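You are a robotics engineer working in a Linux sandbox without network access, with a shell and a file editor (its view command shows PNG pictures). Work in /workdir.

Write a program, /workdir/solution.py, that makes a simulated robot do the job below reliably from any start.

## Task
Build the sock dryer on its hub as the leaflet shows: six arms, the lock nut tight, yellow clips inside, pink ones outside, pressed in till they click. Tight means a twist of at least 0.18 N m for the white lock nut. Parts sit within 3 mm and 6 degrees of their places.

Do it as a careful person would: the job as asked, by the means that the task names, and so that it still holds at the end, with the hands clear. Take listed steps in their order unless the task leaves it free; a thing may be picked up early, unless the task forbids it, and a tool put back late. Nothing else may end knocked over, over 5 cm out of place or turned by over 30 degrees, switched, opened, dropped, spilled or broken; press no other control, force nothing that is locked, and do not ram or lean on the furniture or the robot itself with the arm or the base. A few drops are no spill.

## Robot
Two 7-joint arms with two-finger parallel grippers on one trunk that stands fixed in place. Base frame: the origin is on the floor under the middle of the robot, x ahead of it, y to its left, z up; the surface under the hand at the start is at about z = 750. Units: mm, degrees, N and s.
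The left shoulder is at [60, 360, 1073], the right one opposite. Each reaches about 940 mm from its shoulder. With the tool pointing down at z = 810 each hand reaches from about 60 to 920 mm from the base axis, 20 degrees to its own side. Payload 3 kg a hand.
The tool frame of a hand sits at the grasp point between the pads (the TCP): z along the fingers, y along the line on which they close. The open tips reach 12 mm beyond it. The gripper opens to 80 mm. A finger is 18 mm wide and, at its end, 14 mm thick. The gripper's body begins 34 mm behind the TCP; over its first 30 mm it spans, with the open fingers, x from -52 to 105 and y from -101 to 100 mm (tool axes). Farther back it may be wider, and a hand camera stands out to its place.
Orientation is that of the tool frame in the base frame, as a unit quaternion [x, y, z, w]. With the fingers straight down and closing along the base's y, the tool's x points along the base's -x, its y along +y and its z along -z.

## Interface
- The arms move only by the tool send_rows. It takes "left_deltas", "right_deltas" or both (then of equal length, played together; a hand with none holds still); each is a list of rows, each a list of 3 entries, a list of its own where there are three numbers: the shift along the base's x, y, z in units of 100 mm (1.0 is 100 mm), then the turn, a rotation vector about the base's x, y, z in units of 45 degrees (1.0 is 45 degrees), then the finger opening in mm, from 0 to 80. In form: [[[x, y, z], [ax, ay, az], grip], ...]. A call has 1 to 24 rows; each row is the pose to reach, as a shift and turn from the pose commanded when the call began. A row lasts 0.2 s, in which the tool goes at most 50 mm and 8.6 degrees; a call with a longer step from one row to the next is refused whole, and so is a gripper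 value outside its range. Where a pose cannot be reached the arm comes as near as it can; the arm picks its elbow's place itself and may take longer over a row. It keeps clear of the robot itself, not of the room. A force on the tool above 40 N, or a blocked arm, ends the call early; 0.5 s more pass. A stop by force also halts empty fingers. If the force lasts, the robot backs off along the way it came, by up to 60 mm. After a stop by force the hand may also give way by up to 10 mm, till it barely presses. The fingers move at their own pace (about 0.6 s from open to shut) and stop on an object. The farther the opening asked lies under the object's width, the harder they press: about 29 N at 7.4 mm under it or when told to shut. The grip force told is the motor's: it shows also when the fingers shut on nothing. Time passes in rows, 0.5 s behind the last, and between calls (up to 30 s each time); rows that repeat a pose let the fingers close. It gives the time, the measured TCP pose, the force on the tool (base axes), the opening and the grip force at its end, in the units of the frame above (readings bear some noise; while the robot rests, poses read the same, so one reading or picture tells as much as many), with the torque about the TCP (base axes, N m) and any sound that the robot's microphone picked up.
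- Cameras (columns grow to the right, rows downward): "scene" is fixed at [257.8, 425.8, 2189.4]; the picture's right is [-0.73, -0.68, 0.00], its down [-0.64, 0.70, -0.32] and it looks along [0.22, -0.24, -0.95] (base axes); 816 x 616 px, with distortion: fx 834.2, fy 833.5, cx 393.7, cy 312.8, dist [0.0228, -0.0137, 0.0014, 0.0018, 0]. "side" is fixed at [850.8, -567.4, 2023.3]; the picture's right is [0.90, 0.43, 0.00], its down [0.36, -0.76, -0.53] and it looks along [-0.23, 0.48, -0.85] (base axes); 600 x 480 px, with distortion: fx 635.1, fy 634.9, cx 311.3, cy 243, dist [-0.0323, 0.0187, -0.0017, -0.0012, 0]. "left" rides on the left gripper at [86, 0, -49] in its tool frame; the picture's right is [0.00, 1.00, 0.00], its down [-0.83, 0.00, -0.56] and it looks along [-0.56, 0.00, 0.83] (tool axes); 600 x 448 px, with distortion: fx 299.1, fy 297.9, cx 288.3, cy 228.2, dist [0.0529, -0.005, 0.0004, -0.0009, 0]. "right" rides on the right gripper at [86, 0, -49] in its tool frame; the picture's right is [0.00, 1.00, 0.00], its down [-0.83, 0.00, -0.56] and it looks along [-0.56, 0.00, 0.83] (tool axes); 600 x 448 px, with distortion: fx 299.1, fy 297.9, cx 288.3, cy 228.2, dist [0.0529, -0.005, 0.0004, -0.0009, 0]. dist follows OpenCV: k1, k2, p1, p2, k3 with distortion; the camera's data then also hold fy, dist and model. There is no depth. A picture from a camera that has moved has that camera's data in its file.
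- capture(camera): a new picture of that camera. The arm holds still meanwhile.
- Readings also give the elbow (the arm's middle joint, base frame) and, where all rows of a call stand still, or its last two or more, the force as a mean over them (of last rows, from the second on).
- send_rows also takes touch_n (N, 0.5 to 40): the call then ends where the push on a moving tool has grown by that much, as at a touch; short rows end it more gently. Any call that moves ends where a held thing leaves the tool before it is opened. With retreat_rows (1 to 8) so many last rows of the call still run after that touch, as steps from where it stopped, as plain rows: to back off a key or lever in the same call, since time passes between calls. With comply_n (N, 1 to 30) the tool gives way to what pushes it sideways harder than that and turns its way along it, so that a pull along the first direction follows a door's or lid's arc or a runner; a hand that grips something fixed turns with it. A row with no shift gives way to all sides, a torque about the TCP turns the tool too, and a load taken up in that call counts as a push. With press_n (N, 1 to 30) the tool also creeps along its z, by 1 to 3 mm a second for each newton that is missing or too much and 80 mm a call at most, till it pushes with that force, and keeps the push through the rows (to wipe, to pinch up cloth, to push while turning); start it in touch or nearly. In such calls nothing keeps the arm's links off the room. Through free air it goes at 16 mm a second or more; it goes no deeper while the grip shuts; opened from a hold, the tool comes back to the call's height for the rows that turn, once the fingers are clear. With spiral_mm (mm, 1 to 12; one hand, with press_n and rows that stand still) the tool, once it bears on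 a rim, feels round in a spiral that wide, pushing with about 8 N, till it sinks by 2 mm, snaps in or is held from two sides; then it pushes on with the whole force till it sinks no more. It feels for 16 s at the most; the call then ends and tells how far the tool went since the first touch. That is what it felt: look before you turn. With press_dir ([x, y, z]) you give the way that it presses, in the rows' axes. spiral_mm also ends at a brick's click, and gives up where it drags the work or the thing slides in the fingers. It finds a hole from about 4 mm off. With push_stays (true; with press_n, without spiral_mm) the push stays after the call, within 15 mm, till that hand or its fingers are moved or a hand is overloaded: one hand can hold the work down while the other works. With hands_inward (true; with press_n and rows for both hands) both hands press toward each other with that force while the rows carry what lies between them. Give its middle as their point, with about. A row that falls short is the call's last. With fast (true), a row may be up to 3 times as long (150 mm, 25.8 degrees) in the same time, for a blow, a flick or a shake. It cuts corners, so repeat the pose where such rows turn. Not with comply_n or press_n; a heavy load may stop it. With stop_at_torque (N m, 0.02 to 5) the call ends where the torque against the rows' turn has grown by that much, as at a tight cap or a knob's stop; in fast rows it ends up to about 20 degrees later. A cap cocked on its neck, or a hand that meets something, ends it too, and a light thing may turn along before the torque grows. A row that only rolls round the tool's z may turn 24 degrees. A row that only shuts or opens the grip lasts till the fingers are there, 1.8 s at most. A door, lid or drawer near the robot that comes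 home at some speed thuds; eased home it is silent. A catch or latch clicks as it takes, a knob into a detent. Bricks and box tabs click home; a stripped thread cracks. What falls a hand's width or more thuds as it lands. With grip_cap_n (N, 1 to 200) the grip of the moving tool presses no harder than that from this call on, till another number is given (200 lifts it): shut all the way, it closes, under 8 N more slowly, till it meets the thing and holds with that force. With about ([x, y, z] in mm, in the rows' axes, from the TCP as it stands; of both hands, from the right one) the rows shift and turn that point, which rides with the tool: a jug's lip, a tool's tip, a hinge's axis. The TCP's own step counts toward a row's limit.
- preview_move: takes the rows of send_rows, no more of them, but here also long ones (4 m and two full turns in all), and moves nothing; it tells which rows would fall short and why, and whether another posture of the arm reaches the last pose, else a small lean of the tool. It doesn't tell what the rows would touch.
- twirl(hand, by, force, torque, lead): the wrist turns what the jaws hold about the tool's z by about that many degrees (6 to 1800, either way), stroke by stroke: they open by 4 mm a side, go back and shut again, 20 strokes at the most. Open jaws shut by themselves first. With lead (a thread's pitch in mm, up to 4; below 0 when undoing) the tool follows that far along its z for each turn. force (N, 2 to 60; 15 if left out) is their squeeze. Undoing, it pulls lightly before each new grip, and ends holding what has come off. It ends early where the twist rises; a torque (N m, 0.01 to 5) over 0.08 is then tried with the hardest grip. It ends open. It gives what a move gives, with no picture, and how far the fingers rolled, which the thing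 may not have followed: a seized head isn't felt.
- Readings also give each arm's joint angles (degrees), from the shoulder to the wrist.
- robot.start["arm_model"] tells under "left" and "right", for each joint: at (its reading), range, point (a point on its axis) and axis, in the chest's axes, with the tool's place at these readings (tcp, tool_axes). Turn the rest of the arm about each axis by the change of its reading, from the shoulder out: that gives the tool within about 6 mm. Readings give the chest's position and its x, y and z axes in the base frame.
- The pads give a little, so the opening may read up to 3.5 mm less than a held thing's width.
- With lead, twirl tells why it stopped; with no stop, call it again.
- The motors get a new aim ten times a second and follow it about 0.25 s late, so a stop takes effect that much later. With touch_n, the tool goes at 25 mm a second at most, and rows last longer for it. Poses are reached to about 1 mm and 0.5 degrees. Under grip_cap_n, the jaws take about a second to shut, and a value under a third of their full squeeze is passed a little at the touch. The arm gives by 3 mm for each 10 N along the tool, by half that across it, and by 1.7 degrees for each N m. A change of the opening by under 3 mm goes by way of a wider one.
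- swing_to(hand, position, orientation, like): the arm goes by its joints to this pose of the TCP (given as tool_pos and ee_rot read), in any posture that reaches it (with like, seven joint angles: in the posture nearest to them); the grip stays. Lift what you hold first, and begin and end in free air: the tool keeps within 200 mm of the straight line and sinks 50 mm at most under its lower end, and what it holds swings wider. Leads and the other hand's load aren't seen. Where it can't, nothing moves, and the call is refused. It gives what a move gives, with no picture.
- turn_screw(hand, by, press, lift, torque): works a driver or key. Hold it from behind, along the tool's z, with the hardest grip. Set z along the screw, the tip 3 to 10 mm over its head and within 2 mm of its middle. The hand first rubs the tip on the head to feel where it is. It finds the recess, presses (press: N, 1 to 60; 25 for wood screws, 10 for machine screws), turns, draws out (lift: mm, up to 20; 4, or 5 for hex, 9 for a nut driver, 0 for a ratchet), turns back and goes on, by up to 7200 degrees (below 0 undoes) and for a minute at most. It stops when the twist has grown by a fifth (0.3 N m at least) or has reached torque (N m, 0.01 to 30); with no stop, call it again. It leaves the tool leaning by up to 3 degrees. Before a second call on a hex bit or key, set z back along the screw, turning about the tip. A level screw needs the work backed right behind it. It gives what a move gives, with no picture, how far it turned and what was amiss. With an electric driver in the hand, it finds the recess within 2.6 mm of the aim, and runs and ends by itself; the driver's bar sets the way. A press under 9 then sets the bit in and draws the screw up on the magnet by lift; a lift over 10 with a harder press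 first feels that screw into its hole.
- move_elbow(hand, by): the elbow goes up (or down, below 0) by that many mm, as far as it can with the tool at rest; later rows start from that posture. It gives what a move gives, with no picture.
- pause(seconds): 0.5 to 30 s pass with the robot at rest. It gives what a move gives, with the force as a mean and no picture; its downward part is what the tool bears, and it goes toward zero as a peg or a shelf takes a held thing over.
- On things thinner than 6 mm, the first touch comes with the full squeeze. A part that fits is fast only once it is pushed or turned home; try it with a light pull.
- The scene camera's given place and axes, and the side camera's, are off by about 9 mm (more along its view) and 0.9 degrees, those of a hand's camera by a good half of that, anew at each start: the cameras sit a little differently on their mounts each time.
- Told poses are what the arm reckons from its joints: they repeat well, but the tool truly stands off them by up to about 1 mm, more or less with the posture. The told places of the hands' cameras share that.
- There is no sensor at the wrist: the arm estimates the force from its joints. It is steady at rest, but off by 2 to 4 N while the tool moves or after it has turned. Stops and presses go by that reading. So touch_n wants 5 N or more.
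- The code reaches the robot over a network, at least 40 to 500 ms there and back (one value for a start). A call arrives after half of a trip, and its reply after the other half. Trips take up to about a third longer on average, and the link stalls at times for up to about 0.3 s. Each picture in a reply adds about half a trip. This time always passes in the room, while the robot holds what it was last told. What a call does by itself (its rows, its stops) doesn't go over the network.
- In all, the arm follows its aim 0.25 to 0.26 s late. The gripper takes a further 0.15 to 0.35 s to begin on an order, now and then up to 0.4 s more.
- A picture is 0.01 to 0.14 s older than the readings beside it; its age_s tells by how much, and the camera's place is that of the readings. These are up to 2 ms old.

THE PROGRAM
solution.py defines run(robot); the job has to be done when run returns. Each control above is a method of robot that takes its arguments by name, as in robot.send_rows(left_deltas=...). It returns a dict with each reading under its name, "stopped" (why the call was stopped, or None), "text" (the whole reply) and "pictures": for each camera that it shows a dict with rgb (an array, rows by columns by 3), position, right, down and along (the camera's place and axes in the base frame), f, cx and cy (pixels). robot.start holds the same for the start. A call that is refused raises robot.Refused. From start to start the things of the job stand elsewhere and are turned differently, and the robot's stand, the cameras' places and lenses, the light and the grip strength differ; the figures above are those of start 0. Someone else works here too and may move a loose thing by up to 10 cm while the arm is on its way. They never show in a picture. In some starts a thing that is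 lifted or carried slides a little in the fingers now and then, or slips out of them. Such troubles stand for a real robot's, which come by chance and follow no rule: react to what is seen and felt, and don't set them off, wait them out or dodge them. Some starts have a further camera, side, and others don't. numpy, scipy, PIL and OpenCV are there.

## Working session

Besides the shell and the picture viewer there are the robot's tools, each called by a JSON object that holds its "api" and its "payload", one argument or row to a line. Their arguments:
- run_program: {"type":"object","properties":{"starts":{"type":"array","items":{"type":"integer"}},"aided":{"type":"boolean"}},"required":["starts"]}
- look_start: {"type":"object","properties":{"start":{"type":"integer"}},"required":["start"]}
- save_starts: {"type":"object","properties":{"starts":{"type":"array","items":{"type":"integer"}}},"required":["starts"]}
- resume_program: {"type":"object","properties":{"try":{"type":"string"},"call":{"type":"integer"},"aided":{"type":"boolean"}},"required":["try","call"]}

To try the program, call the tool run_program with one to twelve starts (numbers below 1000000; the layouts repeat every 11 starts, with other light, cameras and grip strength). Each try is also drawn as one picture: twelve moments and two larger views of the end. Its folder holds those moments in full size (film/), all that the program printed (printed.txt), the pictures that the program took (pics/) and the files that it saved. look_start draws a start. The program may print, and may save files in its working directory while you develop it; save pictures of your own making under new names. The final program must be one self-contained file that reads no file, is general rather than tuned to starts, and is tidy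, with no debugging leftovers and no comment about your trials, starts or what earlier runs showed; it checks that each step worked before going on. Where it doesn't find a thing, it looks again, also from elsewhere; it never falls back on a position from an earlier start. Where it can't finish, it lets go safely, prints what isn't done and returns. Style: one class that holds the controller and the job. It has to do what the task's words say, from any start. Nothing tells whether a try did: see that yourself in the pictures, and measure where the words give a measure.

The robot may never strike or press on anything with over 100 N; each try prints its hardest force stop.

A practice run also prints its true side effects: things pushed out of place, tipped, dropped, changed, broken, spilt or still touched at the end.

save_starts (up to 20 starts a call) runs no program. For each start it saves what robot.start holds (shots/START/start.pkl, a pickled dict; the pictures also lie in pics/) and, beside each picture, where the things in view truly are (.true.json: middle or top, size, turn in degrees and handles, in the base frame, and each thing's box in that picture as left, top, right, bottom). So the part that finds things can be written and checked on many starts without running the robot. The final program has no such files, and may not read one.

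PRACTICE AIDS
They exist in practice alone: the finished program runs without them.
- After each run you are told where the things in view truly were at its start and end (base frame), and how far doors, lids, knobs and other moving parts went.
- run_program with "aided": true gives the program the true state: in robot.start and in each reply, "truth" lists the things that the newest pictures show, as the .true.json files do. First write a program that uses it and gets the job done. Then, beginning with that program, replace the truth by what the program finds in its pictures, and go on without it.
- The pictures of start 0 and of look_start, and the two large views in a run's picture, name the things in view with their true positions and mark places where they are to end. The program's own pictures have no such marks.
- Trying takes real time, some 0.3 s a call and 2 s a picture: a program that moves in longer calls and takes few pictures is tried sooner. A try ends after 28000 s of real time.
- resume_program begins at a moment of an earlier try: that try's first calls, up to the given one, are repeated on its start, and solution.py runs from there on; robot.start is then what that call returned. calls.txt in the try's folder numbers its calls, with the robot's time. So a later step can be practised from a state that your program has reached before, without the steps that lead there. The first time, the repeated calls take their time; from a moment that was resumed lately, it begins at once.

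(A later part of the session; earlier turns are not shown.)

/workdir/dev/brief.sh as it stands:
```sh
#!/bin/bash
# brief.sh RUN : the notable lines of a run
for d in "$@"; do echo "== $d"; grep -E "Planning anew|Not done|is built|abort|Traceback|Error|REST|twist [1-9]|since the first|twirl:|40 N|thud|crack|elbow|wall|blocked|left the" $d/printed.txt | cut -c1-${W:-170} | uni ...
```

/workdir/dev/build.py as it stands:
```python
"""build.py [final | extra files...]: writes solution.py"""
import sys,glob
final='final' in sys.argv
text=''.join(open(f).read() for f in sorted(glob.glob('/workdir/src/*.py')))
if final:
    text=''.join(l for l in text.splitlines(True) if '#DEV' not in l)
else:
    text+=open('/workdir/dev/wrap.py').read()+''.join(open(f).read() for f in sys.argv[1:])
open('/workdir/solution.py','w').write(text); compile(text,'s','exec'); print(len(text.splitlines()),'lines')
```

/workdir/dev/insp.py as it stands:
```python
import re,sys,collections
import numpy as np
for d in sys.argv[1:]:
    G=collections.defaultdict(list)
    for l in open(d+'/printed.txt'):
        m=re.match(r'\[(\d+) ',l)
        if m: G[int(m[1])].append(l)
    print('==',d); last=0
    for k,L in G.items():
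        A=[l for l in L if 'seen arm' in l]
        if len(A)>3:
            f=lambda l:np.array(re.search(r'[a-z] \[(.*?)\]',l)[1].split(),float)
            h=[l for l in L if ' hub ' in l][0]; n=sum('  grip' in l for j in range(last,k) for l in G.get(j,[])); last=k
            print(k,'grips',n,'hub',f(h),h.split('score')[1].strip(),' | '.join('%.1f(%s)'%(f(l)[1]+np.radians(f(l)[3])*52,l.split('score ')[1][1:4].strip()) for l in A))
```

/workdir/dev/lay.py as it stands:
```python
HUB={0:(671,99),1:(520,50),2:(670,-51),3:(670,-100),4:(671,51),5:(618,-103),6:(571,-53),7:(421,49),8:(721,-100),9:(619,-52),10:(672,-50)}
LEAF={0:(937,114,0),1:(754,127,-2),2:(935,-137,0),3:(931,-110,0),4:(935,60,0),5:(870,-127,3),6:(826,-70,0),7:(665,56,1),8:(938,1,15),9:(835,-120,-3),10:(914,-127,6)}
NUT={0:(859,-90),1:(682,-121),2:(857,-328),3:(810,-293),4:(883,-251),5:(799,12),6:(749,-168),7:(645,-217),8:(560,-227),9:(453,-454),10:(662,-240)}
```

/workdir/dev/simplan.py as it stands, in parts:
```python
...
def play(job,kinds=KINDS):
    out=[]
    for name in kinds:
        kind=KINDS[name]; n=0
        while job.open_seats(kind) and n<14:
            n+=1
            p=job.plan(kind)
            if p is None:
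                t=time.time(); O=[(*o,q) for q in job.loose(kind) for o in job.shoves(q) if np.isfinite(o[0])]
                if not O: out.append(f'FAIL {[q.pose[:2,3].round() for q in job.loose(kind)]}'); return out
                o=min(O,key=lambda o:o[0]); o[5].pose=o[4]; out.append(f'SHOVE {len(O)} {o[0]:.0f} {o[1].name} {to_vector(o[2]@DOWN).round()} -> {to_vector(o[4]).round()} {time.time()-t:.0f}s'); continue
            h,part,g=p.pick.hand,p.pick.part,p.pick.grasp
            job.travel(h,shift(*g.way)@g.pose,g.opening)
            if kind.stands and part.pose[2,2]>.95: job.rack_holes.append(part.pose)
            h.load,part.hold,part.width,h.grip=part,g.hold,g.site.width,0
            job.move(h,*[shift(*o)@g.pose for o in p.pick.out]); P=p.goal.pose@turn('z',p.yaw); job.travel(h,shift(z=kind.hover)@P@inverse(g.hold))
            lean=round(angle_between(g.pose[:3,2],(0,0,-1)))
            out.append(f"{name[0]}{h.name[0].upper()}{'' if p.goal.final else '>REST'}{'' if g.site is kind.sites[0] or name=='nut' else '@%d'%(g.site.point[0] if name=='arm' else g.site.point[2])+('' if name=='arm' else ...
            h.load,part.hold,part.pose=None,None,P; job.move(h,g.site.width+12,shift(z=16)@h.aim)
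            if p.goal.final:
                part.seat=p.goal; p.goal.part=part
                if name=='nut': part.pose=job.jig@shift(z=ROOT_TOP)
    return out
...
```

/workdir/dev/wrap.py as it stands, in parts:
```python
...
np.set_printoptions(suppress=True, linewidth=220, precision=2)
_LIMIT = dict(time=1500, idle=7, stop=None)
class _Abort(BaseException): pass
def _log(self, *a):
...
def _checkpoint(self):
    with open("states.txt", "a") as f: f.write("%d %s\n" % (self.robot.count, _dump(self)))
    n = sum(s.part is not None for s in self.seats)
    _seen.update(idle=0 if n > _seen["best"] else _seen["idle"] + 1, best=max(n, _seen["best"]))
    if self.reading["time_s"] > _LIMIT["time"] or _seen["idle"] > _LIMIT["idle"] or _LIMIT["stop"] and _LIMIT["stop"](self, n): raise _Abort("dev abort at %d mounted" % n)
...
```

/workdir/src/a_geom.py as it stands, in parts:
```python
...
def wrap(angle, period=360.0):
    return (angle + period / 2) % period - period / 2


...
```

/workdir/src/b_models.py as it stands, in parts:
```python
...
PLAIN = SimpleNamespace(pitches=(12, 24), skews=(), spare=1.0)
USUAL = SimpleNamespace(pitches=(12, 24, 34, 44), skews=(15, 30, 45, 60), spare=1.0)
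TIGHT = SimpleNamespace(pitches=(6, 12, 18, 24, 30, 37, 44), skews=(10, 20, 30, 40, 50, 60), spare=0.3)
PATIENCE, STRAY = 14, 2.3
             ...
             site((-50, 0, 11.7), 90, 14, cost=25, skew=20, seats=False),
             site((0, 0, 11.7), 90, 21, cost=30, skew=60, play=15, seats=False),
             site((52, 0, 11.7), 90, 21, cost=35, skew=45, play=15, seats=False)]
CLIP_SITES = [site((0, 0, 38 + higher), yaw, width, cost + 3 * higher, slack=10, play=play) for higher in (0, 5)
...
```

```bash
cd /workdir && sed -i 's/h.load,part.hold,part.width,h.grip=part,g.hold,g.site.width,0/h.load,part.hold,part.grasp,h.grip=part,g.hold,g,0/' dev/simplan.py && (timeout 400 python3 dev/simplan.py 2 & timeout 400 python3 dev/simplan.py 8 7; wait)
```

```text
2 24s rows 832 aL p24 s15 43 | aL p12 11 | aL 1 | aL 1 | aL 4 | aL>REST@0 p44 s60 277 | aL p12 22 | nR>REST p12 115 | nR 21 | yR p12 19 | yR p12 19 | yR p12 19 | yR p12 19 | yR 12 | yR 14 | pR p12 38 | pR p12 27 | pR 14 | pR 12 | pR 20 | pR 16
8 30s rows 859 aL@26 p12 31 | aL 10 | aR p24 48 | aR 11 | aL 33 | aL>REST@52 p24 s45 214 | aR 25 | nR>REST p24 147 | nR 21 | yR p12 19 | yR p12 19 | yR p12 19 | yR p12 20 | yR 13 | yR 14 | pR p24 55 | pR p12 45 | pR p12 19 | pR p12 23 | pR 14 | pR 14
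7 26s rows 775 aL@26 p34 63 | aL p24 22 | aL 0 | aL 1 | aL p12 27 | aL>REST@0 p30 s60 232 | aL 7 | nR 29 | yR@43/90 p24 46 | yR p24 35 | yR p24 29 | yR p12 34 | yR p12 20 | yR p12 19 | pR p12 31 | pR p12 20 | pR p12 19 | pR 20 | pR 14 | pL 28
```

```bash
cd /workdir && sed -i 's/cost=30, skew=60, play=15/cost=30, skew=45, play=15/; s/cost=35, skew=45, play=15/cost=35, skew=20, play=15/; s/skews=(15, 30, 45, 60)/skews=(15, 30, 45)/; s/skews=(10, 20, 30, 40, 50, 60)/skews=(10, 20, 30, 38, 45)/' src/b_models.py && (timeout 400 python3 dev/simplan.py 2 5 & timeout 400 python3 dev/simplan.py 8 7; wait)
```

```text
8 29s rows 861 aL@26 p12 31 | aL 10 | aR p24 48 | aR 11 | aL 33 | aL>REST@0 p44 s45 262 | aR 17 | nR>REST p24 147 | nR 21 | yR p12 19 | yR p12 19 | yR p12 19 | yR p12 20 | yR 13 | yR 14 | pR p24 55 | pR p12 45 | pR p12 19 | pR p12 23 | pR 14 | pR 14
2 36s rows 843 aL p24 s15 43 | aL p12 11 | aL 1 | aL 1 | aL 4 | SHOVE 14 65 left [785.  86. 771. -25.  14.  62.] -> [844. 112. 750.   0.   0. -64.] 7s | aL p24 s15 74 | nR>REST p12 115 | nR 21 | yR p12 19 | yR p12 19 | yR p12 19 | yR p12 19 | yR 12 | yR 14 | pR p12 38 | pR p12 27 | pR 14 | pR 12 | pR 20 | pR 16
5 22s rows 706 aL s30 42 | aL 4 | aL 0 | aL 1 | aL 1 | aL 1 | nL>REST p7 s7 145 | nL 21 | yR p12 27 | yR 14 | yR p12 29 | yR 19 | yR p12 19 | yR 13 | pR@38/0 29 | pR@38/0 30 | pR p12 19 | pR p12 20 | pR@38/0 32 | pR 15
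7 53s rows 793 aL@26 p34 63 | aL p24 22 | aL 0 | aL 1 | aL p12 27 | SHOVE 6 146 left [605. 198. 771. -18.  21.  23.] -> [570. 146. 750.   0.   0. -63.] 22s | aL>REST p34 s45 202 | aL p12 15 | nR 29 | yR@43/90 p24 46 | yR p24 35 | yR p24 29 | yR p12 34 | yR p12 20 | yR p12 19 | pR p12 31 | pR p12 20 | pR p12 19 | pR 20 | pR 14 | pL 28
```

```bash
cd /workdir && python3 - <<'EOF'
s=open('dev/wrap.py').read()
s=s.replace("class _Abort","""import builtins as _bi
def print(*a):
    with open("log.txt", "a") as f: _bi.print(*a, file=f)
    if str(a[0]).startswith(("Not done", "The sock", "Traceback", "wall", "dev abort")): _bi.print(*a)
class _Abort""")
s=s.replace("n = sum(s.part is not None for s in self.seats)\n","n = sum(s.part is not None for s in self.seats) + self.corrections\n").replace("time=1500, idle=7","time=1300, idle=5")
open('dev/wrap.py','w').write(s)
EOF
sed -i 's/printed.txt/log.txt/; s/Planning anew|/Planning anew|SHOVE|STRAIGHTEN|swing|/; s/twirl:|/rose|/' dev/brief.sh; sed -i 's/printed.txt/log.txt/' dev/insp.py; python3 dev/build.py
```

```text
1776 lines
```

{"api": "run_program", "payload": {
  "starts": [11,12,13,14,15,16,17,18,19,20,21,3],
  "aided": true
}}

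```text
start 11: the program ran to its end; ended at 626 s after 232 calls; force stops 0; side effects: none; picture: runs/011_start11/film.png
truly, at the start (base frame, mm): teal dryer arm middle [839.0, 180.0, 758.0], turned -88.0 degrees; teal dryer arm middle [680.0, 341.0, 758.0], turned -8.0 degrees; teal dryer arm middle [598.0, 502.0, 758.0], turned -49.0 degrees; teal dryer arm middle [816.0, 316.0, 758.0], turned -136.0 degrees; teal dryer arm middle [499.0, 416.0, 758.0], turned -69.0 degrees; teal dryer arm middle [829.0, 517.0, 758.0], turned 6.0 degrees; yellow swivel clip middle [546.0, -173.0, 788.0], turned -22.0 degrees; yellow swivel clip middle [540.0, -218.0, 788.0], turned -11.0 degrees; yellow swivel clip middle [535.0, -262.0, 788.0], turned 0.0 degrees; yellow swivel clip middle [591.0, -179.0, 788.0], turned -19.0 degrees; yellow swivel clip middle [586.0, -223.0, 788.0], turned -8.0 degrees; yellow swivel clip middle [580.0, -268.0, 788.0], turned 3.0 degrees; pink swivel clip middle [733.0, -62.0, 788.0], turned -21.0 degrees; pink swivel clip middle [729.0, -107.0, 788.0], turned -10.0 degrees; pink swivel clip middle [724.0, -151.0, 788.0], turned 1.0 degrees; pink swivel clip middle [779.0, -67.0, 788.0], turned -18.0 degrees
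truly, at the end (base frame, mm): teal dryer arm middle [669.0, 184.0, 836.0], turned 90.0 degrees; teal dryer arm middle [743.0, 58.0, 836.0], turned -29.0 degrees; teal dryer arm middle [671.0, 15.0, 836.0], turned -89.0 degrees; teal dryer arm middle [596.0, 141.0, 836.0], turned 150.0 degrees; teal dryer arm middle [597.0, 56.0, 836.0], turned -149.0 degrees; teal dryer arm middle [742.0, 142.0, 836.0], turned 31.0 degrees; yellow swivel clip middle [596.0, 141.0, 867.0], turned -30.0 degrees; yellow swivel clip middle [597.0, 56.0, 867.0], turned 30.0 degrees; yellow swivel clip middle [743.0, 58.0, 867.0], turned -30.0 degrees; yellow swivel clip middle [743.0, 142.0, 867.0], turned 31.0 degrees; yellow swivel clip middle [593.0, -225.0, 797.0], turned -8.0 degrees; yellow swivel clip middle [669.0, 185.0, 867.0], turned 89.0 degrees; pink swivel clip middle [733.0, -62.0, 788.0], turned -21.0 degrees; pink swivel clip middle [729.0, -107.0, 788.0], turned -10.0 degrees; pink swivel clip middle [724.0, -151.0, 788.0], turned 1.0 degrees; pink swivel clip middle [779.0, -67.0, 788.0], turned -18.0 degrees
dev abort at 12 mounted
wall 956 cpu 48

start 12: the program ran to its end; ended at 724 s after 250 calls; force stops 0; side effects: none; picture: runs/011_start12/film.png
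truly, at the start (base frame, mm): teal dryer arm middle [369.0, 258.0, 758.0], turned -160.0 degrees; teal dryer arm middle [422.0, 348.0, 758.0], turned 20.0 degrees; teal dryer arm middle [411.0, 448.0, 758.0], turned 150.0 degrees; teal dryer arm middle [515.0, 320.0, 758.0], turned 92.0 degrees; teal dryer arm middle [655.0, 272.0, 758.0], turned 9.0 degrees; teal dryer arm middle [643.0, 393.0, 758.0], turned 43.0 degrees; yellow swivel clip middle [373.0, -143.0, 788.0], turned 2.0 degrees; yellow swivel clip middle [387.0, -186.0, 788.0], turned 13.0 degrees; yellow swivel clip middle [400.0, -229.0, 788.0], turned 24.0 degrees; yellow swivel clip middle [417.0, -129.0, 788.0], turned 5.0 degrees; yellow swivel clip middle [431.0, -172.0, 788.0], turned 16.0 degrees; yellow swivel clip middle [444.0, -215.0, 788.0], turned 27.0 degrees; pink swivel clip middle [549.0, -216.0, 788.0], turned -3.0 degrees; pink swivel clip middle [558.0, -260.0, 788.0], turned 8.0 degrees; pink swivel clip middle [567.0, -304.0, 788.0], turned 19.0 degrees; pink swivel clip middle [594.0, -207.0, 788.0], turned 0.0 degrees
truly, at the end (base frame, mm): teal dryer arm middle [447.0, 9.0, 836.0], turned -150.0 degrees; teal dryer arm middle [592.0, 8.0, 836.0], turned -30.0 degrees; teal dryer arm middle [448.0, 94.0, 836.0], turned 149.0 degrees; teal dryer arm middle [521.0, 135.0, 836.0], turned 90.0 degrees; teal dryer arm middle [519.0, -34.0, 836.0], turned -91.0 degrees; teal dryer arm middle [594.0, 92.0, 836.0], turned 30.0 degrees; yellow swivel clip middle [593.0, 7.0, 867.0], turned -30.0 degrees; yellow swivel clip middle [446.0, 9.0, 867.0], turned 30.0 degrees; yellow swivel clip middle [521.0, 136.0, 867.0], turned 90.0 degrees; yellow swivel clip middle [447.0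, 94.0, 867.0], turned -31.0 degrees; yellow swivel clip middle [519.0, -35.0, 867.0], turned 89.0 degrees; yellow swivel clip middle [594.0, 93.0, 867.0], turned 30.0 degrees; pink swivel clip middle [402.0, 121.0, 867.0], turned -31.0 degrees; pink swivel clip middle [401.0, -17.0, 867.0], turned 29.0 degrees; pink swivel clip middle [638.0, -19.0, 867.0], turned 150.0 degrees; pink swivel clip middle [639.0, 119.0, 867.0], turned 31.0 degrees
The sock dryer is built.
wall 1129 cpu 43

start 13: the program ran to its end; ended at 786 s after 259 calls; force stops 0; side effects: none; picture: runs/011_start13/film.png
truly, at the start (base frame, mm): teal dryer arm middle [553.0, 189.0, 758.0], turned 20.0 degrees; teal dryer arm middle [709.0, 163.0, 758.0], turned -169.0 degrees; teal dryer arm middle [607.0, 328.0, 758.0], turned 25.0 degrees; teal dryer arm middle [838.0, 85.0, 758.0], turned -25.0 degrees; teal dryer arm middle [870.0, 232.0, 758.0], turned -56.0 degrees; teal dryer arm middle [778.0, 358.0, 758.0], turned 88.0 degrees; yellow swivel clip middle [523.0, -291.0, 788.0], turned -1.0 degrees; yellow swivel clip middle [533.0, -334.0, 788.0], turned 10.0 degrees; yellow swivel clip middle [544.0, -378.0, 788.0], turned 21.0 degrees; yellow swivel clip middle [567.0, -280.0, 788.0], turned 2.0 degrees; yellow swivel clip middle [578.0, -323.0, 788.0], turned 13.0 degrees; yellow swivel clip middle [589.0, -367.0, 788.0], turned 24.0 degrees; pink swivel clip middle [678.0, -270.0, 788.0], turned -24.0 degrees; pink swivel clip middle [672.0, -314.0, 788.0], turned -13.0 degrees; pink swivel clip middle [665.0, -359.0, 788.0], turned -2.0 degrees; pink swivel clip middle [724.0, -277.0, 788.0], turned -21.0 degrees
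truly, at the end (base frame, mm): teal dryer arm middle [742.0, -8.0, 836.0], turned 30.0 degrees; teal dryer arm middle [598.0, -93.0, 836.0], turned -149.0 degrees; teal dryer arm middle [671.0, -134.0, 836.0], turned -89.0 degrees; teal dryer arm middle [597.0, -9.0, 836.0], turned 151.0 degrees; teal dryer arm middle [743.0, -91.0, 836.0], turned -29.0 degrees; teal dryer arm middle [668.0, 34.0, 836.0], turned 92.0 degrees; yellow swivel clip middle [744.0, -92.0, 867.0], turned -29.0 degrees; yellow swivel clip middle [743.0, -7.0, 867.0], turned 31.0 degrees; yellow swivel clip middle [671.0, -135.0, 867.0], turned 91.0 degrees; yellow swivel clip middle [597.0, -94.0, 867.0], turned 31.0 degrees; yellow swivel clip middle [596.0, -8.0, 867.0], turned -30.0 degrees; yellow swivel clip middle [668.0, 35.0, 867.0], turned 91.0 degrees; pink swivel clip middle [551.0, 17.0, 867.0], turned -30.0 degrees; pink swivel clip middle [667.0, 87.0, 867.0], turned 92.0 degrees; pink swivel clip middle [672.0, -187.0, 867.0], turned 91.0 degrees; pink swivel clip middle [788.0, 19.0, 867.0], turned 30.0 degrees
The sock dryer is built.
wall 1253 cpu 58

start 14: the program ran to its end; ended at 720 s after 245 calls; force stops 0; side effects: none; picture: runs/011_start14/film.png
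truly, at the start (base frame, mm): teal dryer arm middle [706.0, 92.0, 758.0], turned -147.0 degrees; teal dryer arm middle [556.0, 161.0, 758.0], turned -176.0 degrees; teal dryer arm middle [552.0, 248.0, 758.0], turned -167.0 degrees; teal dryer arm middle [767.0, 188.0, 758.0], turned -168.0 degrees; teal dryer arm middle [601.0, 328.0, 758.0], turned -175.0 degrees; teal dryer arm middle [785.0, 308.0, 758.0], turned -34.0 degrees; yellow swivel clip middle [508.0, -249.0, 788.0], turned -14.0 degrees; yellow swivel clip middle [508.0, -294.0, 788.0], turned -3.0 degrees; yellow swivel clip middle [509.0, -339.0, 788.0], turned 8.0 degrees; yellow swivel clip middle [554.0, -248.0, 788.0], turned -11.0 degrees; yellow swivel clip middle [554.0, -293.0, 788.0], turned 0.0 degrees; yellow swivel clip middle [555.0, -338.0, 788.0], turned 11.0 degrees; pink swivel clip middle [654.0, -381.0, 788.0], turned -2.0 degrees; pink swivel clip middle [664.0, -425.0, 788.0], turned 9.0 degrees; pink swivel clip middle [674.0, -469.0, 788.0], turned 20.0 degrees; pink swivel clip middle [699.0, -371.0, 788.0], turned 1.0 degrees
truly, at the end (base frame, mm): teal dryer arm middle [671.0, -184.0, 836.0], turned -89.0 degrees; teal dryer arm middle [743.0, -141.0, 836.0], turned -30.0 degrees; teal dryer arm middle [597.0, -58.0, 836.0], turned 150.0 degrees; teal dryer arm middle [597.0, -142.0, 836.0], turned -150.0 degrees; teal dryer arm middle [670.0, -15.0, 836.0], turned 90.0 degrees; teal dryer arm middle [743.0, -57.0, 836.0], turned 31.0 degrees; yellow swivel clip middle [597.0, -57.0, 867.0], turned -30.0 degrees; yellow swivel clip middle [671.0, -184.0, 867.0], turned 90.0 degrees; yellow swivel clip middle [670.0, -14.0, 867.0], turned 90.0 degrees; yellow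 swivel clip middle [744.0, -142.0, 867.0], turned -29.0 degrees; yellow swivel clip middle [743.0, -57.0, 867.0], turned 31.0 degrees; yellow swivel clip middle [597.0, -142.0, 867.0], turned 29.0 degrees; pink swivel clip middle [552.0, -168.0, 867.0], turned 30.0 degrees; pink swivel clip middle [552.0, -31.0, 867.0], turned -30.0 degrees; pink swivel clip middle [672.0, -236.0, 867.0], turned 91.0 degrees; pink swivel clip middle [788.0, -30.0, 867.0], turned 30.0 degrees
The sock dryer is built.
wall 1089 cpu 38

start 15: the program ran to its end; ended at 732 s after 272 calls; force stops 0; side effects: none; picture: runs/011_start15/film.png
truly, at the start (base frame, mm): teal dryer arm middle [521.0, 190.0, 758.0], turned 88.0 degrees; teal dryer arm middle [698.0, 386.0, 758.0], turned -163.0 degrees; teal dryer arm middle [541.0, 327.0, 758.0], turned -43.0 degrees; teal dryer arm middle [718.0, 236.0, 758.0], turned 37.0 degrees; teal dryer arm middle [540.0, 437.0, 758.0], turned 13.0 degrees; teal dryer arm middle [833.0, 381.0, 758.0], turned 106.0 degrees; yellow swivel clip middle [542.0, -185.0, 788.0], turned 0.0 degrees; yellow swivel clip middle [554.0, -228.0, 788.0], turned 11.0 degrees; yellow swivel clip middle [565.0, -272.0, 788.0], turned 22.0 degrees; yellow swivel clip middle [587.0, -173.0, 788.0], turned 3.0 degrees; yellow swivel clip middle [598.0, -217.0, 788.0], turned 14.0 degrees; yellow swivel clip middle [610.0, -260.0, 788.0], turned 25.0 degrees; pink swivel clip middle [670.0, -155.0, 788.0], turned -11.0 degrees; pink swivel clip middle [673.0, -200.0, 788.0], turned 0.0 degrees; pink swivel clip middle [676.0, -245.0, 788.0], turned 11.0 degrees; pink swivel clip middle [716.0, -152.0, 788.0], turned -8.0 degrees
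truly, at the end (base frame, mm): teal dryer arm middle [596.0, 91.0, 836.0], turned 151.0 degrees; teal dryer arm middle [598.0, 6.0, 836.0], turned -149.0 degrees; teal dryer arm middle [671.0, -35.0, 836.0], turned -89.0 degrees; teal dryer arm middle [669.0, 133.0, 836.0], turned 91.0 degrees; teal dryer arm middle [744.0, 9.0, 836.0], turned -28.0 degrees; teal dryer arm middle [742.0, 93.0, 836.0], turned 32.0 degrees; yellow swivel clip middle [743.0, 94.0, 867.0], turned 30.0 degrees; yellow swivel clip middle [596.0, 91.0, 867.0], turned 151.0 degrees; yellow swivel clip middle [669.0, 134.0, 867.0], turned 91.0 degrees; yellow swivel clip middle [745.0, 9.0, 867.0], turned -28.0 degrees; yellow swivel clip middle [597.0, 6.0, 867.0], turned 31.0 degrees; yellow swivel clip middle [671.0, -35.0, 867.0], turned 91.0 degrees; pink swivel clip middle [787.0, 121.0, 867.0], turned 30.0 degrees; pink swivel clip middle [668.0, 186.0, 867.0], turned -89.0 degrees; pink swivel clip middle [672.0, -87.0, 867.0], turned 91.0 degrees; pink swivel clip middle [791.0, -16.0, 867.0], turned -29.0 degrees
The sock dryer is built.
wall 1142 cpu 53

start 16: the program ran to its end; ended at 810 s after 294 calls; force stops 0; side effects: none; picture: runs/011_start16/film.png
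truly, at the start (base frame, mm): teal dryer arm middle [552.0, 142.0, 758.0], turned -78.0 degrees; teal dryer arm middle [586.0, 303.0, 758.0], turned -8.0 degrees; teal dryer arm middle [547.0, 252.0, 758.0], turned 5.0 degrees; teal dryer arm middle [472.0, 150.0, 758.0], turned -107.0 degrees; teal dryer arm middle [747.0, 119.0, 758.0], turned 150.0 degrees; teal dryer arm middle [779.0, 239.0, 758.0], turned 94.0 degrees; yellow swivel clip middle [469.0, -286.0, 788.0], turned -5.0 degrees; yellow swivel clip middle [477.0, -331.0, 788.0], turned 6.0 degrees; yellow swivel clip middle [485.0, -375.0, 788.0], turned 17.0 degrees; yellow swivel clip middle [515.0, -278.0, 788.0], turned -2.0 degrees; yellow swivel clip middle [522.0, -323.0, 788.0], turned 9.0 degrees; yellow swivel clip middle [530.0, -367.0, 788.0], turned 20.0 degrees; pink swivel clip middle [608.0, -315.0, 788.0], turned 7.0 degrees; pink swivel clip middle [625.0, -356.0, 788.0], turned 18.0 degrees; pink swivel clip middle [642.0, -398.0, 788.0], turned 29.0 degrees; pink swivel clip middle [650.0, -297.0, 788.0], turned 10.0 degrees
truly, at the end (base frame, mm): teal dryer arm middle [621.0, -184.0, 836.0], turned -90.0 degrees; teal dryer arm middle [693.0, -142.0, 836.0], turned -30.0 degrees; teal dryer arm middle [693.0, -57.0, 836.0], turned 31.0 degrees; teal dryer arm middle [547.0, -142.0, 836.0], turned -150.0 degrees; teal dryer arm middle [547.0, -58.0, 836.0], turned 150.0 degrees; teal dryer arm middle [620.0, -16.0, 836.0], turned 91.0 degrees; yellow swivel clip middle [546.0, -57.0, 867.0], turned -29.0 degrees; yellow swivel clip middle [694.0, -57.0, 867.0], turned 31.0 degrees; yellow swivel clip middle [621.0, -185.0, 867.0], turned 91.0 degrees; yellow swivel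 clip middle [694.0, -142.0, 867.0], turned -30.0 degrees; yellow swivel clip middle [547.0, -143.0, 867.0], turned 31.0 degrees; yellow swivel clip middle [620.0, -15.0, 867.0], turned 90.0 degrees; pink swivel clip middle [739.0, -168.0, 867.0], turned -29.0 degrees; pink swivel clip middle [502.0, -169.0, 867.0], turned 30.0 degrees; pink swivel clip middle [621.0, -237.0, 867.0], turned 92.0 degrees; pink swivel clip middle [738.0, -30.0, 867.0], turned 31.0 degrees
The sock dryer is built.
wall 1213 cpu 58

start 17: the program ran to its end; ended at 724 s after 266 calls; force stops 0; side effects: none; picture: runs/011_start17/film.png
truly, at the start (base frame, mm): teal dryer arm middle [583.0, 310.0, 758.0], turned -20.0 degrees; teal dryer arm middle [425.0, 388.0, 758.0], turned 175.0 degrees; teal dryer arm middle [722.0, 124.0, 758.0], turned 36.0 degrees; teal dryer arm middle [483.0, 153.0, 758.0], turned -67.0 degrees; teal dryer arm middle [728.0, 239.0, 758.0], turned 25.0 degrees; teal dryer arm middle [392.0, 152.0, 758.0], turned 111.0 degrees; yellow swivel clip middle [416.0, -311.0, 788.0], turned -26.0 degrees; yellow swivel clip middle [408.0, -355.0, 788.0], turned -15.0 degrees; yellow swivel clip middle [399.0, -399.0, 788.0], turned -4.0 degrees; yellow swivel clip middle [461.0, -320.0, 788.0], turned -23.0 degrees; yellow swivel clip middle [453.0, -364.0, 788.0], turned -12.0 degrees; yellow swivel clip middle [444.0, -408.0, 788.0], turned -1.0 degrees; pink swivel clip middle [638.0, -314.0, 788.0], turned 0.0 degrees; pink swivel clip middle [650.0, -357.0, 788.0], turned 11.0 degrees; pink swivel clip middle [662.0, -401.0, 788.0], turned 22.0 degrees; pink swivel clip middle [683.0, -302.0, 788.0], turned 3.0 degrees
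truly, at the end (base frame, mm): teal dryer arm middle [571.0, -134.0, 836.0], turned -89.0 degrees; teal dryer arm middle [497.0, -8.0, 836.0], turned 151.0 degrees; teal dryer arm middle [643.0, -7.0, 836.0], turned 30.0 degrees; teal dryer arm middle [498.0, -93.0, 836.0], turned -149.0 degrees; teal dryer arm middle [644.0, -91.0, 836.0], turned -30.0 degrees; teal dryer arm middle [569.0, 34.0, 836.0], turned 91.0 degrees; yellow swivel clip middle [645.0, -91.0, 867.0], turned -30.0 degrees; yellow swivel clip middle [497.0, -94.0, 867.0], turned 31.0 degrees; yellow swivel clip middle [569.0, 35.0, 867.0], turned 91.0 degrees; yellow swivel clip middle [496.0, -8.0, 867.0], turned -29.0 degrees; yellow swivel clip middle [571.0, -135.0, 867.0], turned 90.0 degrees; yellow swivel clip middle [643.0, -7.0, 867.0], turned 30.0 degrees; pink swivel clip middle [451.0, 17.0, 867.0], turned -30.0 degrees; pink swivel clip middle [688.0, 20.0, 867.0], turned 30.0 degrees; pink swivel clip middle [690.0, -117.0, 867.0], turned 150.0 degrees; pink swivel clip middle [453.0, -121.0, 867.0], turned 31.0 degrees
The sock dryer is built.
wall 1104 cpu 51

start 18: the program ran to its end; ended at 390 s after 159 calls; force stops 0; side effects: none; picture: runs/011_start18/film.png
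truly, at the start (base frame, mm): teal dryer arm middle [226.0, 202.0, 758.0], turned 129.0 degrees; teal dryer arm middle [371.0, 269.0, 758.0], turned -73.0 degrees; teal dryer arm middle [326.0, 410.0, 758.0], turned 45.0 degrees; teal dryer arm middle [576.0, 295.0, 758.0], turned 9.0 degrees; teal dryer arm middle [580.0, 147.0, 758.0], turned -85.0 degrees; teal dryer arm middle [569.0, 375.0, 758.0], turned 7.0 degrees; yellow swivel clip middle [291.0, -218.0, 788.0], turned -5.0 degrees; yellow swivel clip middle [299.0, -262.0, 788.0], turned 6.0 degrees; yellow swivel clip middle [306.0, -306.0, 788.0], turned 17.0 degrees; yellow swivel clip middle [337.0, -210.0, 788.0], turned -2.0 degrees; yellow swivel clip middle [344.0, -254.0, 788.0], turned 9.0 degrees; yellow swivel clip middle [352.0, -299.0, 788.0], turned 20.0 degrees; pink swivel clip middle [461.0, -166.0, 788.0], turned -22.0 degrees; pink swivel clip middle [456.0, -211.0, 788.0], turned -11.0 degrees; pink swivel clip middle [450.0, -255.0, 788.0], turned 0.0 degrees; pink swivel clip middle [507.0, -171.0, 788.0], turned -19.0 degrees
truly, at the end (base frame, mm): teal dryer arm middle [347.0, 93.0, 836.0], turned 149.0 degrees; teal dryer arm middle [418.0, -34.0, 836.0], turned -92.0 degrees; teal dryer arm middle [408.0, 344.0, 761.0], turned 114.0 degrees; teal dryer arm middle [494.0, 91.0, 836.0], turned 29.0 degrees; teal dryer arm middle [606.0, 140.0, 758.0], turned -127.0 degrees; teal dryer arm middle [492.0, 7.0, 836.0], turned -31.0 degrees; yellow swivel clip middle [291.0, -218.0, 788.0], turned -5.0 degrees; yellow swivel clip middle [299.0, -262.0, 788.0], turned 6.0 degrees; yellow swivel clip middle [306.0, -306.0, 788.0], turned 17.0 degrees; yellow swivel clip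 middle [337.0, -210.0, 788.0], turned -2.0 degrees; yellow swivel clip middle [344.0, -254.0, 788.0], turned 9.0 degrees; yellow swivel clip middle [352.0, -299.0, 788.0], turned 20.0 degrees; pink swivel clip middle [461.0, -166.0, 788.0], turned -22.0 degrees; pink swivel clip middle [456.0, -211.0, 788.0], turned -11.0 degrees; pink swivel clip middle [450.0, -255.0, 788.0], turned 0.0 degrees; pink swivel clip middle [507.0, -171.0, 788.0], turned -19.0 degrees
dev abort at 4 mounted
wall 584 cpu 149

start 19: the program ran to its end; ended at 325 s after 117 calls; force stops 0; side effects: none; picture: runs/011_start19/film.png
truly, at the start (base frame, mm): teal dryer arm middle [517.0, 188.0, 758.0], turned -95.0 degrees; teal dryer arm middle [594.0, 60.0, 758.0], turned -99.0 degrees; teal dryer arm middle [537.0, -84.0, 758.0], turned -99.0 degrees; teal dryer arm middle [697.0, 117.0, 758.0], turned -52.0 degrees; teal dryer arm middle [688.0, 286.0, 758.0], turned 22.0 degrees; teal dryer arm middle [812.0, 208.0, 758.0], turned 96.0 degrees; yellow swivel clip middle [557.0, -357.0, 788.0], turned 20.0 degrees; yellow swivel clip middle [582.0, -394.0, 788.0], turned 31.0 degrees; yellow swivel clip middle [608.0, -431.0, 788.0], turned 42.0 degrees; yellow swivel clip middle [595.0, -331.0, 788.0], turned 23.0 degrees; yellow swivel clip middle [620.0, -368.0, 788.0], turned 34.0 degrees; yellow swivel clip middle [646.0, -405.0, 788.0], turned 45.0 degrees; pink swivel clip middle [762.0, -308.0, 788.0], turned 0.0 degrees; pink swivel clip middle [774.0, -352.0, 788.0], turned 11.0 degrees; pink swivel clip middle [785.0, -395.0, 788.0], turned 22.0 degrees; pink swivel clip middle [807.0, -297.0, 788.0], turned 3.0 degrees
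truly, at the end (base frame, mm): teal dryer arm middle [723.0, -183.0, 836.0], turned -87.0 degrees; teal dryer arm middle [794.0, -139.0, 836.0], turned -27.0 degrees; teal dryer arm middle [653.0, -3.0, 836.0], turned 125.0 degrees; teal dryer arm middle [649.0, -144.0, 836.0], turned -147.0 degrees; teal dryer arm middle [646.0, -61.0, 836.0], turned 153.0 degrees; teal dryer arm middle [718.0, -16.0, 836.0], turned 92.0 degrees; yellow swivel clip middle [557.0, -357.0, 788.0], turned 20.0 degrees; yellow swivel clip middle [582.0, -394.0, 788.0], turned 31.0 degrees; yellow swivel clip middle [608.0, -431.0, 788.0], turned 42.0 degrees; yellow swivel clip middle [595.0, -331.0, 788.0], turned 23.0 degrees; yellow swivel clip middle [620.0, -368.0, 788.0], turned 34.0 degrees; yellow swivel clip middle [646.0, -405.0, 788.0], turned 45.0 degrees; pink swivel clip middle [762.0, -308.0, 788.0], turned 0.0 degrees; pink swivel clip middle [774.0, -352.0, 788.0], turned 11.0 degrees; pink swivel clip middle [785.0, -395.0, 788.0], turned 22.0 degrees; pink swivel clip middle [807.0, -297.0, 788.0], turned 3.0 degrees
dev abort at 5 mounted
wall 447 cpu 31

start 20: the program ran to its end; ended at 711 s after 253 calls; force stops 0; side effects: none; picture: runs/011_start20/film.png
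truly, at the start (base frame, mm): teal dryer arm middle [588.0, 174.0, 758.0], turned -105.0 degrees; teal dryer arm middle [439.0, -106.0, 758.0], turned -106.0 degrees; teal dryer arm middle [478.0, 201.0, 758.0], turned -126.0 degrees; teal dryer arm middle [819.0, 361.0, 758.0], turned -121.0 degrees; teal dryer arm middle [764.0, 155.0, 758.0], turned -86.0 degrees; teal dryer arm middle [567.0, 345.0, 758.0], turned 158.0 degrees; yellow swivel clip middle [474.0, -228.0, 788.0], turned -10.0 degrees; yellow swivel clip middle [478.0, -273.0, 788.0], turned 1.0 degrees; yellow swivel clip middle [482.0, -317.0, 788.0], turned 12.0 degrees; yellow swivel clip middle [520.0, -224.0, 788.0], turned -7.0 degrees; yellow swivel clip middle [524.0, -268.0, 788.0], turned 4.0 degrees; yellow swivel clip middle [528.0, -313.0, 788.0], turned 15.0 degrees; pink swivel clip middle [674.0, -300.0, 788.0], turned 5.0 degrees; pink swivel clip middle [689.0, -343.0, 788.0], turned 16.0 degrees; pink swivel clip middle [705.0, -385.0, 788.0], turned 27.0 degrees; pink swivel clip middle [717.0, -285.0, 788.0], turned 8.0 degrees
truly, at the end (base frame, mm): teal dryer arm middle [693.0, -92.0, 836.0], turned -30.0 degrees; teal dryer arm middle [547.0, -92.0, 836.0], turned -150.0 degrees; teal dryer arm middle [693.0, -8.0, 836.0], turned 30.0 degrees; teal dryer arm middle [548.0, -8.0, 836.0], turned 149.0 degrees; teal dryer arm middle [619.0, -134.0, 836.0], turned -91.0 degrees; teal dryer arm middle [621.0, 34.0, 836.0], turned 90.0 degrees; yellow swivel clip middle [694.0, -93.0, 867.0], turned -29.0 degrees; yellow swivel clip middle [694.0, -8.0, 867.0], turned 30.0 degrees; yellow swivel clip middle [621.0, 35.0, 867.0], turned 90.0 degrees; yellow swivel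 clip middle [547.0, -7.0, 867.0], turned -31.0 degrees; yellow swivel clip middle [546.0, -92.0, 867.0], turned 30.0 degrees; yellow swivel clip middle [619.0, -135.0, 867.0], turned 90.0 degrees; pink swivel clip middle [501.0, -118.0, 867.0], turned 30.0 degrees; pink swivel clip middle [738.0, 18.0, 867.0], turned -150.0 degrees; pink swivel clip middle [619.0, -187.0, 867.0], turned 90.0 degrees; pink swivel clip middle [502.0, 19.0, 867.0], turned -31.0 degrees
The sock dryer is built.
wall 1134 cpu 50

start 21: the program ran to its end; ended at 1244 s after 482 calls; force stops 0; side effects: none; picture: runs/011_start21/film.png
truly, at the start (base frame, mm): teal dryer arm middle [618.0, 187.0, 758.0], turned -177.0 degrees; teal dryer arm middle [907.0, 218.0, 758.0], turned 12.0 degrees; teal dryer arm middle [558.0, 292.0, 758.0], turned -54.0 degrees; teal dryer arm middle [776.0, 160.0, 758.0], turned -176.0 degrees; teal dryer arm middle [703.0, 245.0, 758.0], turned -3.0 degrees; teal dryer arm middle [774.0, 337.0, 758.0], turned 60.0 degrees; yellow swivel clip middle [536.0, -197.0, 788.0], turned -20.0 degrees; yellow swivel clip middle [532.0, -242.0, 788.0], turned -9.0 degrees; yellow swivel clip middle [528.0, -287.0, 788.0], turned 2.0 degrees; yellow swivel clip middle [582.0, -201.0, 788.0], turned -17.0 degrees; yellow swivel clip middle [578.0, -246.0, 788.0], turned -6.0 degrees; yellow swivel clip middle [574.0, -291.0, 788.0], turned 5.0 degrees; pink swivel clip middle [793.0, -293.0, 788.0], turned -28.0 degrees; pink swivel clip middle [782.0, -336.0, 788.0], turned -17.0 degrees; pink swivel clip middle [772.0, -380.0, 788.0], turned -6.0 degrees; pink swivel clip middle [838.0, -303.0, 788.0], turned -25.0 degrees
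truly, at the end (base frame, mm): teal dryer arm middle [597.0, -7.0, 836.0], turned 150.0 degrees; teal dryer arm middle [669.0, 35.0, 836.0], turned 91.0 degrees; teal dryer arm middle [670.0, -133.0, 836.0], turned -90.0 degrees; teal dryer arm middle [598.0, -92.0, 836.0], turned -150.0 degrees; teal dryer arm middle [743.0, -91.0, 836.0], turned -29.0 degrees; teal dryer arm middle [743.0, -6.0, 836.0], turned 31.0 degrees; yellow swivel clip middle [744.0, -91.0, 867.0], turned -29.0 degrees; yellow swivel clip middle [670.0, -134.0, 867.0], turned 91.0 degrees; yellow swivel clip middle [743.0, -6.0, 867.0], turned 32.0 degrees; yellow swivel clip middle [597.0, -7.0, 867.0], turned -31.0 degrees; yellow swivel clip middle [669.0, 36.0, 867.0], turned 91.0 degrees; yellow swivel clip middle [597.0, -92.0, 867.0], turned 30.0 degrees; pink swivel clip middle [790.0, -116.0, 867.0], turned -29.0 degrees; pink swivel clip middle [669.0, 88.0, 867.0], turned 91.0 degrees; pink swivel clip middle [671.0, -186.0, 867.0], turned 90.0 degrees; pink swivel clip middle [888.0, -184.0, 756.0], turned 145.0 degrees
dev abort at 18 mounted
wall 1600 cpu 85

start 3: the program ran to its end; ended at 662 s after 250 calls; force stops 0; side effects: none; picture: runs/011_start3/film.png
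truly, at the start (base frame, mm): teal dryer arm middle [706.0, 92.0, 758.0], turned -147.0 degrees; teal dryer arm middle [556.0, 161.0, 758.0], turned -176.0 degrees; teal dryer arm middle [552.0, 248.0, 758.0], turned -167.0 degrees; teal dryer arm middle [767.0, 188.0, 758.0], turned -168.0 degrees; teal dryer arm middle [602.0, 328.0, 758.0], turned -175.0 degrees; teal dryer arm middle [785.0, 308.0, 758.0], turned -34.0 degrees; yellow swivel clip middle [507.0, -249.0, 788.0], turned -14.0 degrees; yellow swivel clip middle [508.0, -294.0, 788.0], turned -3.0 degrees; yellow swivel clip middle [509.0, -339.0, 788.0], turned 8.0 degrees; yellow swivel clip middle [553.0, -248.0, 788.0], turned -11.0 degrees; yellow swivel clip middle [554.0, -293.0, 788.0], turned 0.0 degrees; yellow swivel clip middle [555.0, -338.0, 788.0], turned 11.0 degrees; pink swivel clip middle [654.0, -381.0, 788.0], turned -2.0 degrees; pink swivel clip middle [664.0, -425.0, 788.0], turned 9.0 degrees; pink swivel clip middle [674.0, -469.0, 788.0], turned 20.0 degrees; pink swivel clip middle [699.0, -371.0, 788.0], turned 1.0 degrees
truly, at the end (base frame, mm): teal dryer arm middle [671.0, -184.0, 836.0], turned -89.0 degrees; teal dryer arm middle [744.0, -142.0, 836.0], turned -29.0 degrees; teal dryer arm middle [670.0, -16.0, 836.0], turned 91.0 degrees; teal dryer arm middle [597.0, -142.0, 836.0], turned -149.0 degrees; teal dryer arm middle [597.0, -58.0, 836.0], turned 151.0 degrees; teal dryer arm middle [743.0, -58.0, 836.0], turned 30.0 degrees; yellow swivel clip middle [596.0, -58.0, 867.0], turned -29.0 degrees; yellow swivel clip middle [744.0, -57.0, 867.0], turned 30.0 degrees; yellow swivel clip middle [670.0, -15.0, 867.0], turned 92.0 degrees; yellow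 swivel clip middle [744.0, -142.0, 867.0], turned -29.0 degrees; yellow swivel clip middle [597.0, -143.0, 867.0], turned 31.0 degrees; yellow swivel clip middle [671.0, -185.0, 867.0], turned 91.0 degrees; pink swivel clip middle [789.0, -31.0, 867.0], turned 30.0 degrees; pink swivel clip middle [669.0, 37.0, 867.0], turned 91.0 degrees; pink swivel clip middle [790.0, -167.0, 867.0], turned 151.0 degrees; pink swivel clip middle [552.0, -169.0, 867.0], turned 31.0 degrees
The sock dryer is built.
wall 1119 cpu 42
```

```bash
cd /workdir; ls; ls runs | tail -20; wc -l src/* solution.py
```

```text
dev
pics
runs
shots
solution.py
src
start0
v
007_start8
008_start1
008_start6
009_start1
010_start2
010_start4
010_start5
010_start7
011_start11
011_start12
011_start13
011_start14
011_start15
011_start16
011_start17
011_start18
011_start19
011_start20
011_start21
011_start3
   141 src/a_geom.py
   124 src/b_models.py
   333 src/c_vision.py
   154 src/d_kin.py
   959 src/e_job.py
  1776 solution.py
  3487 total
```

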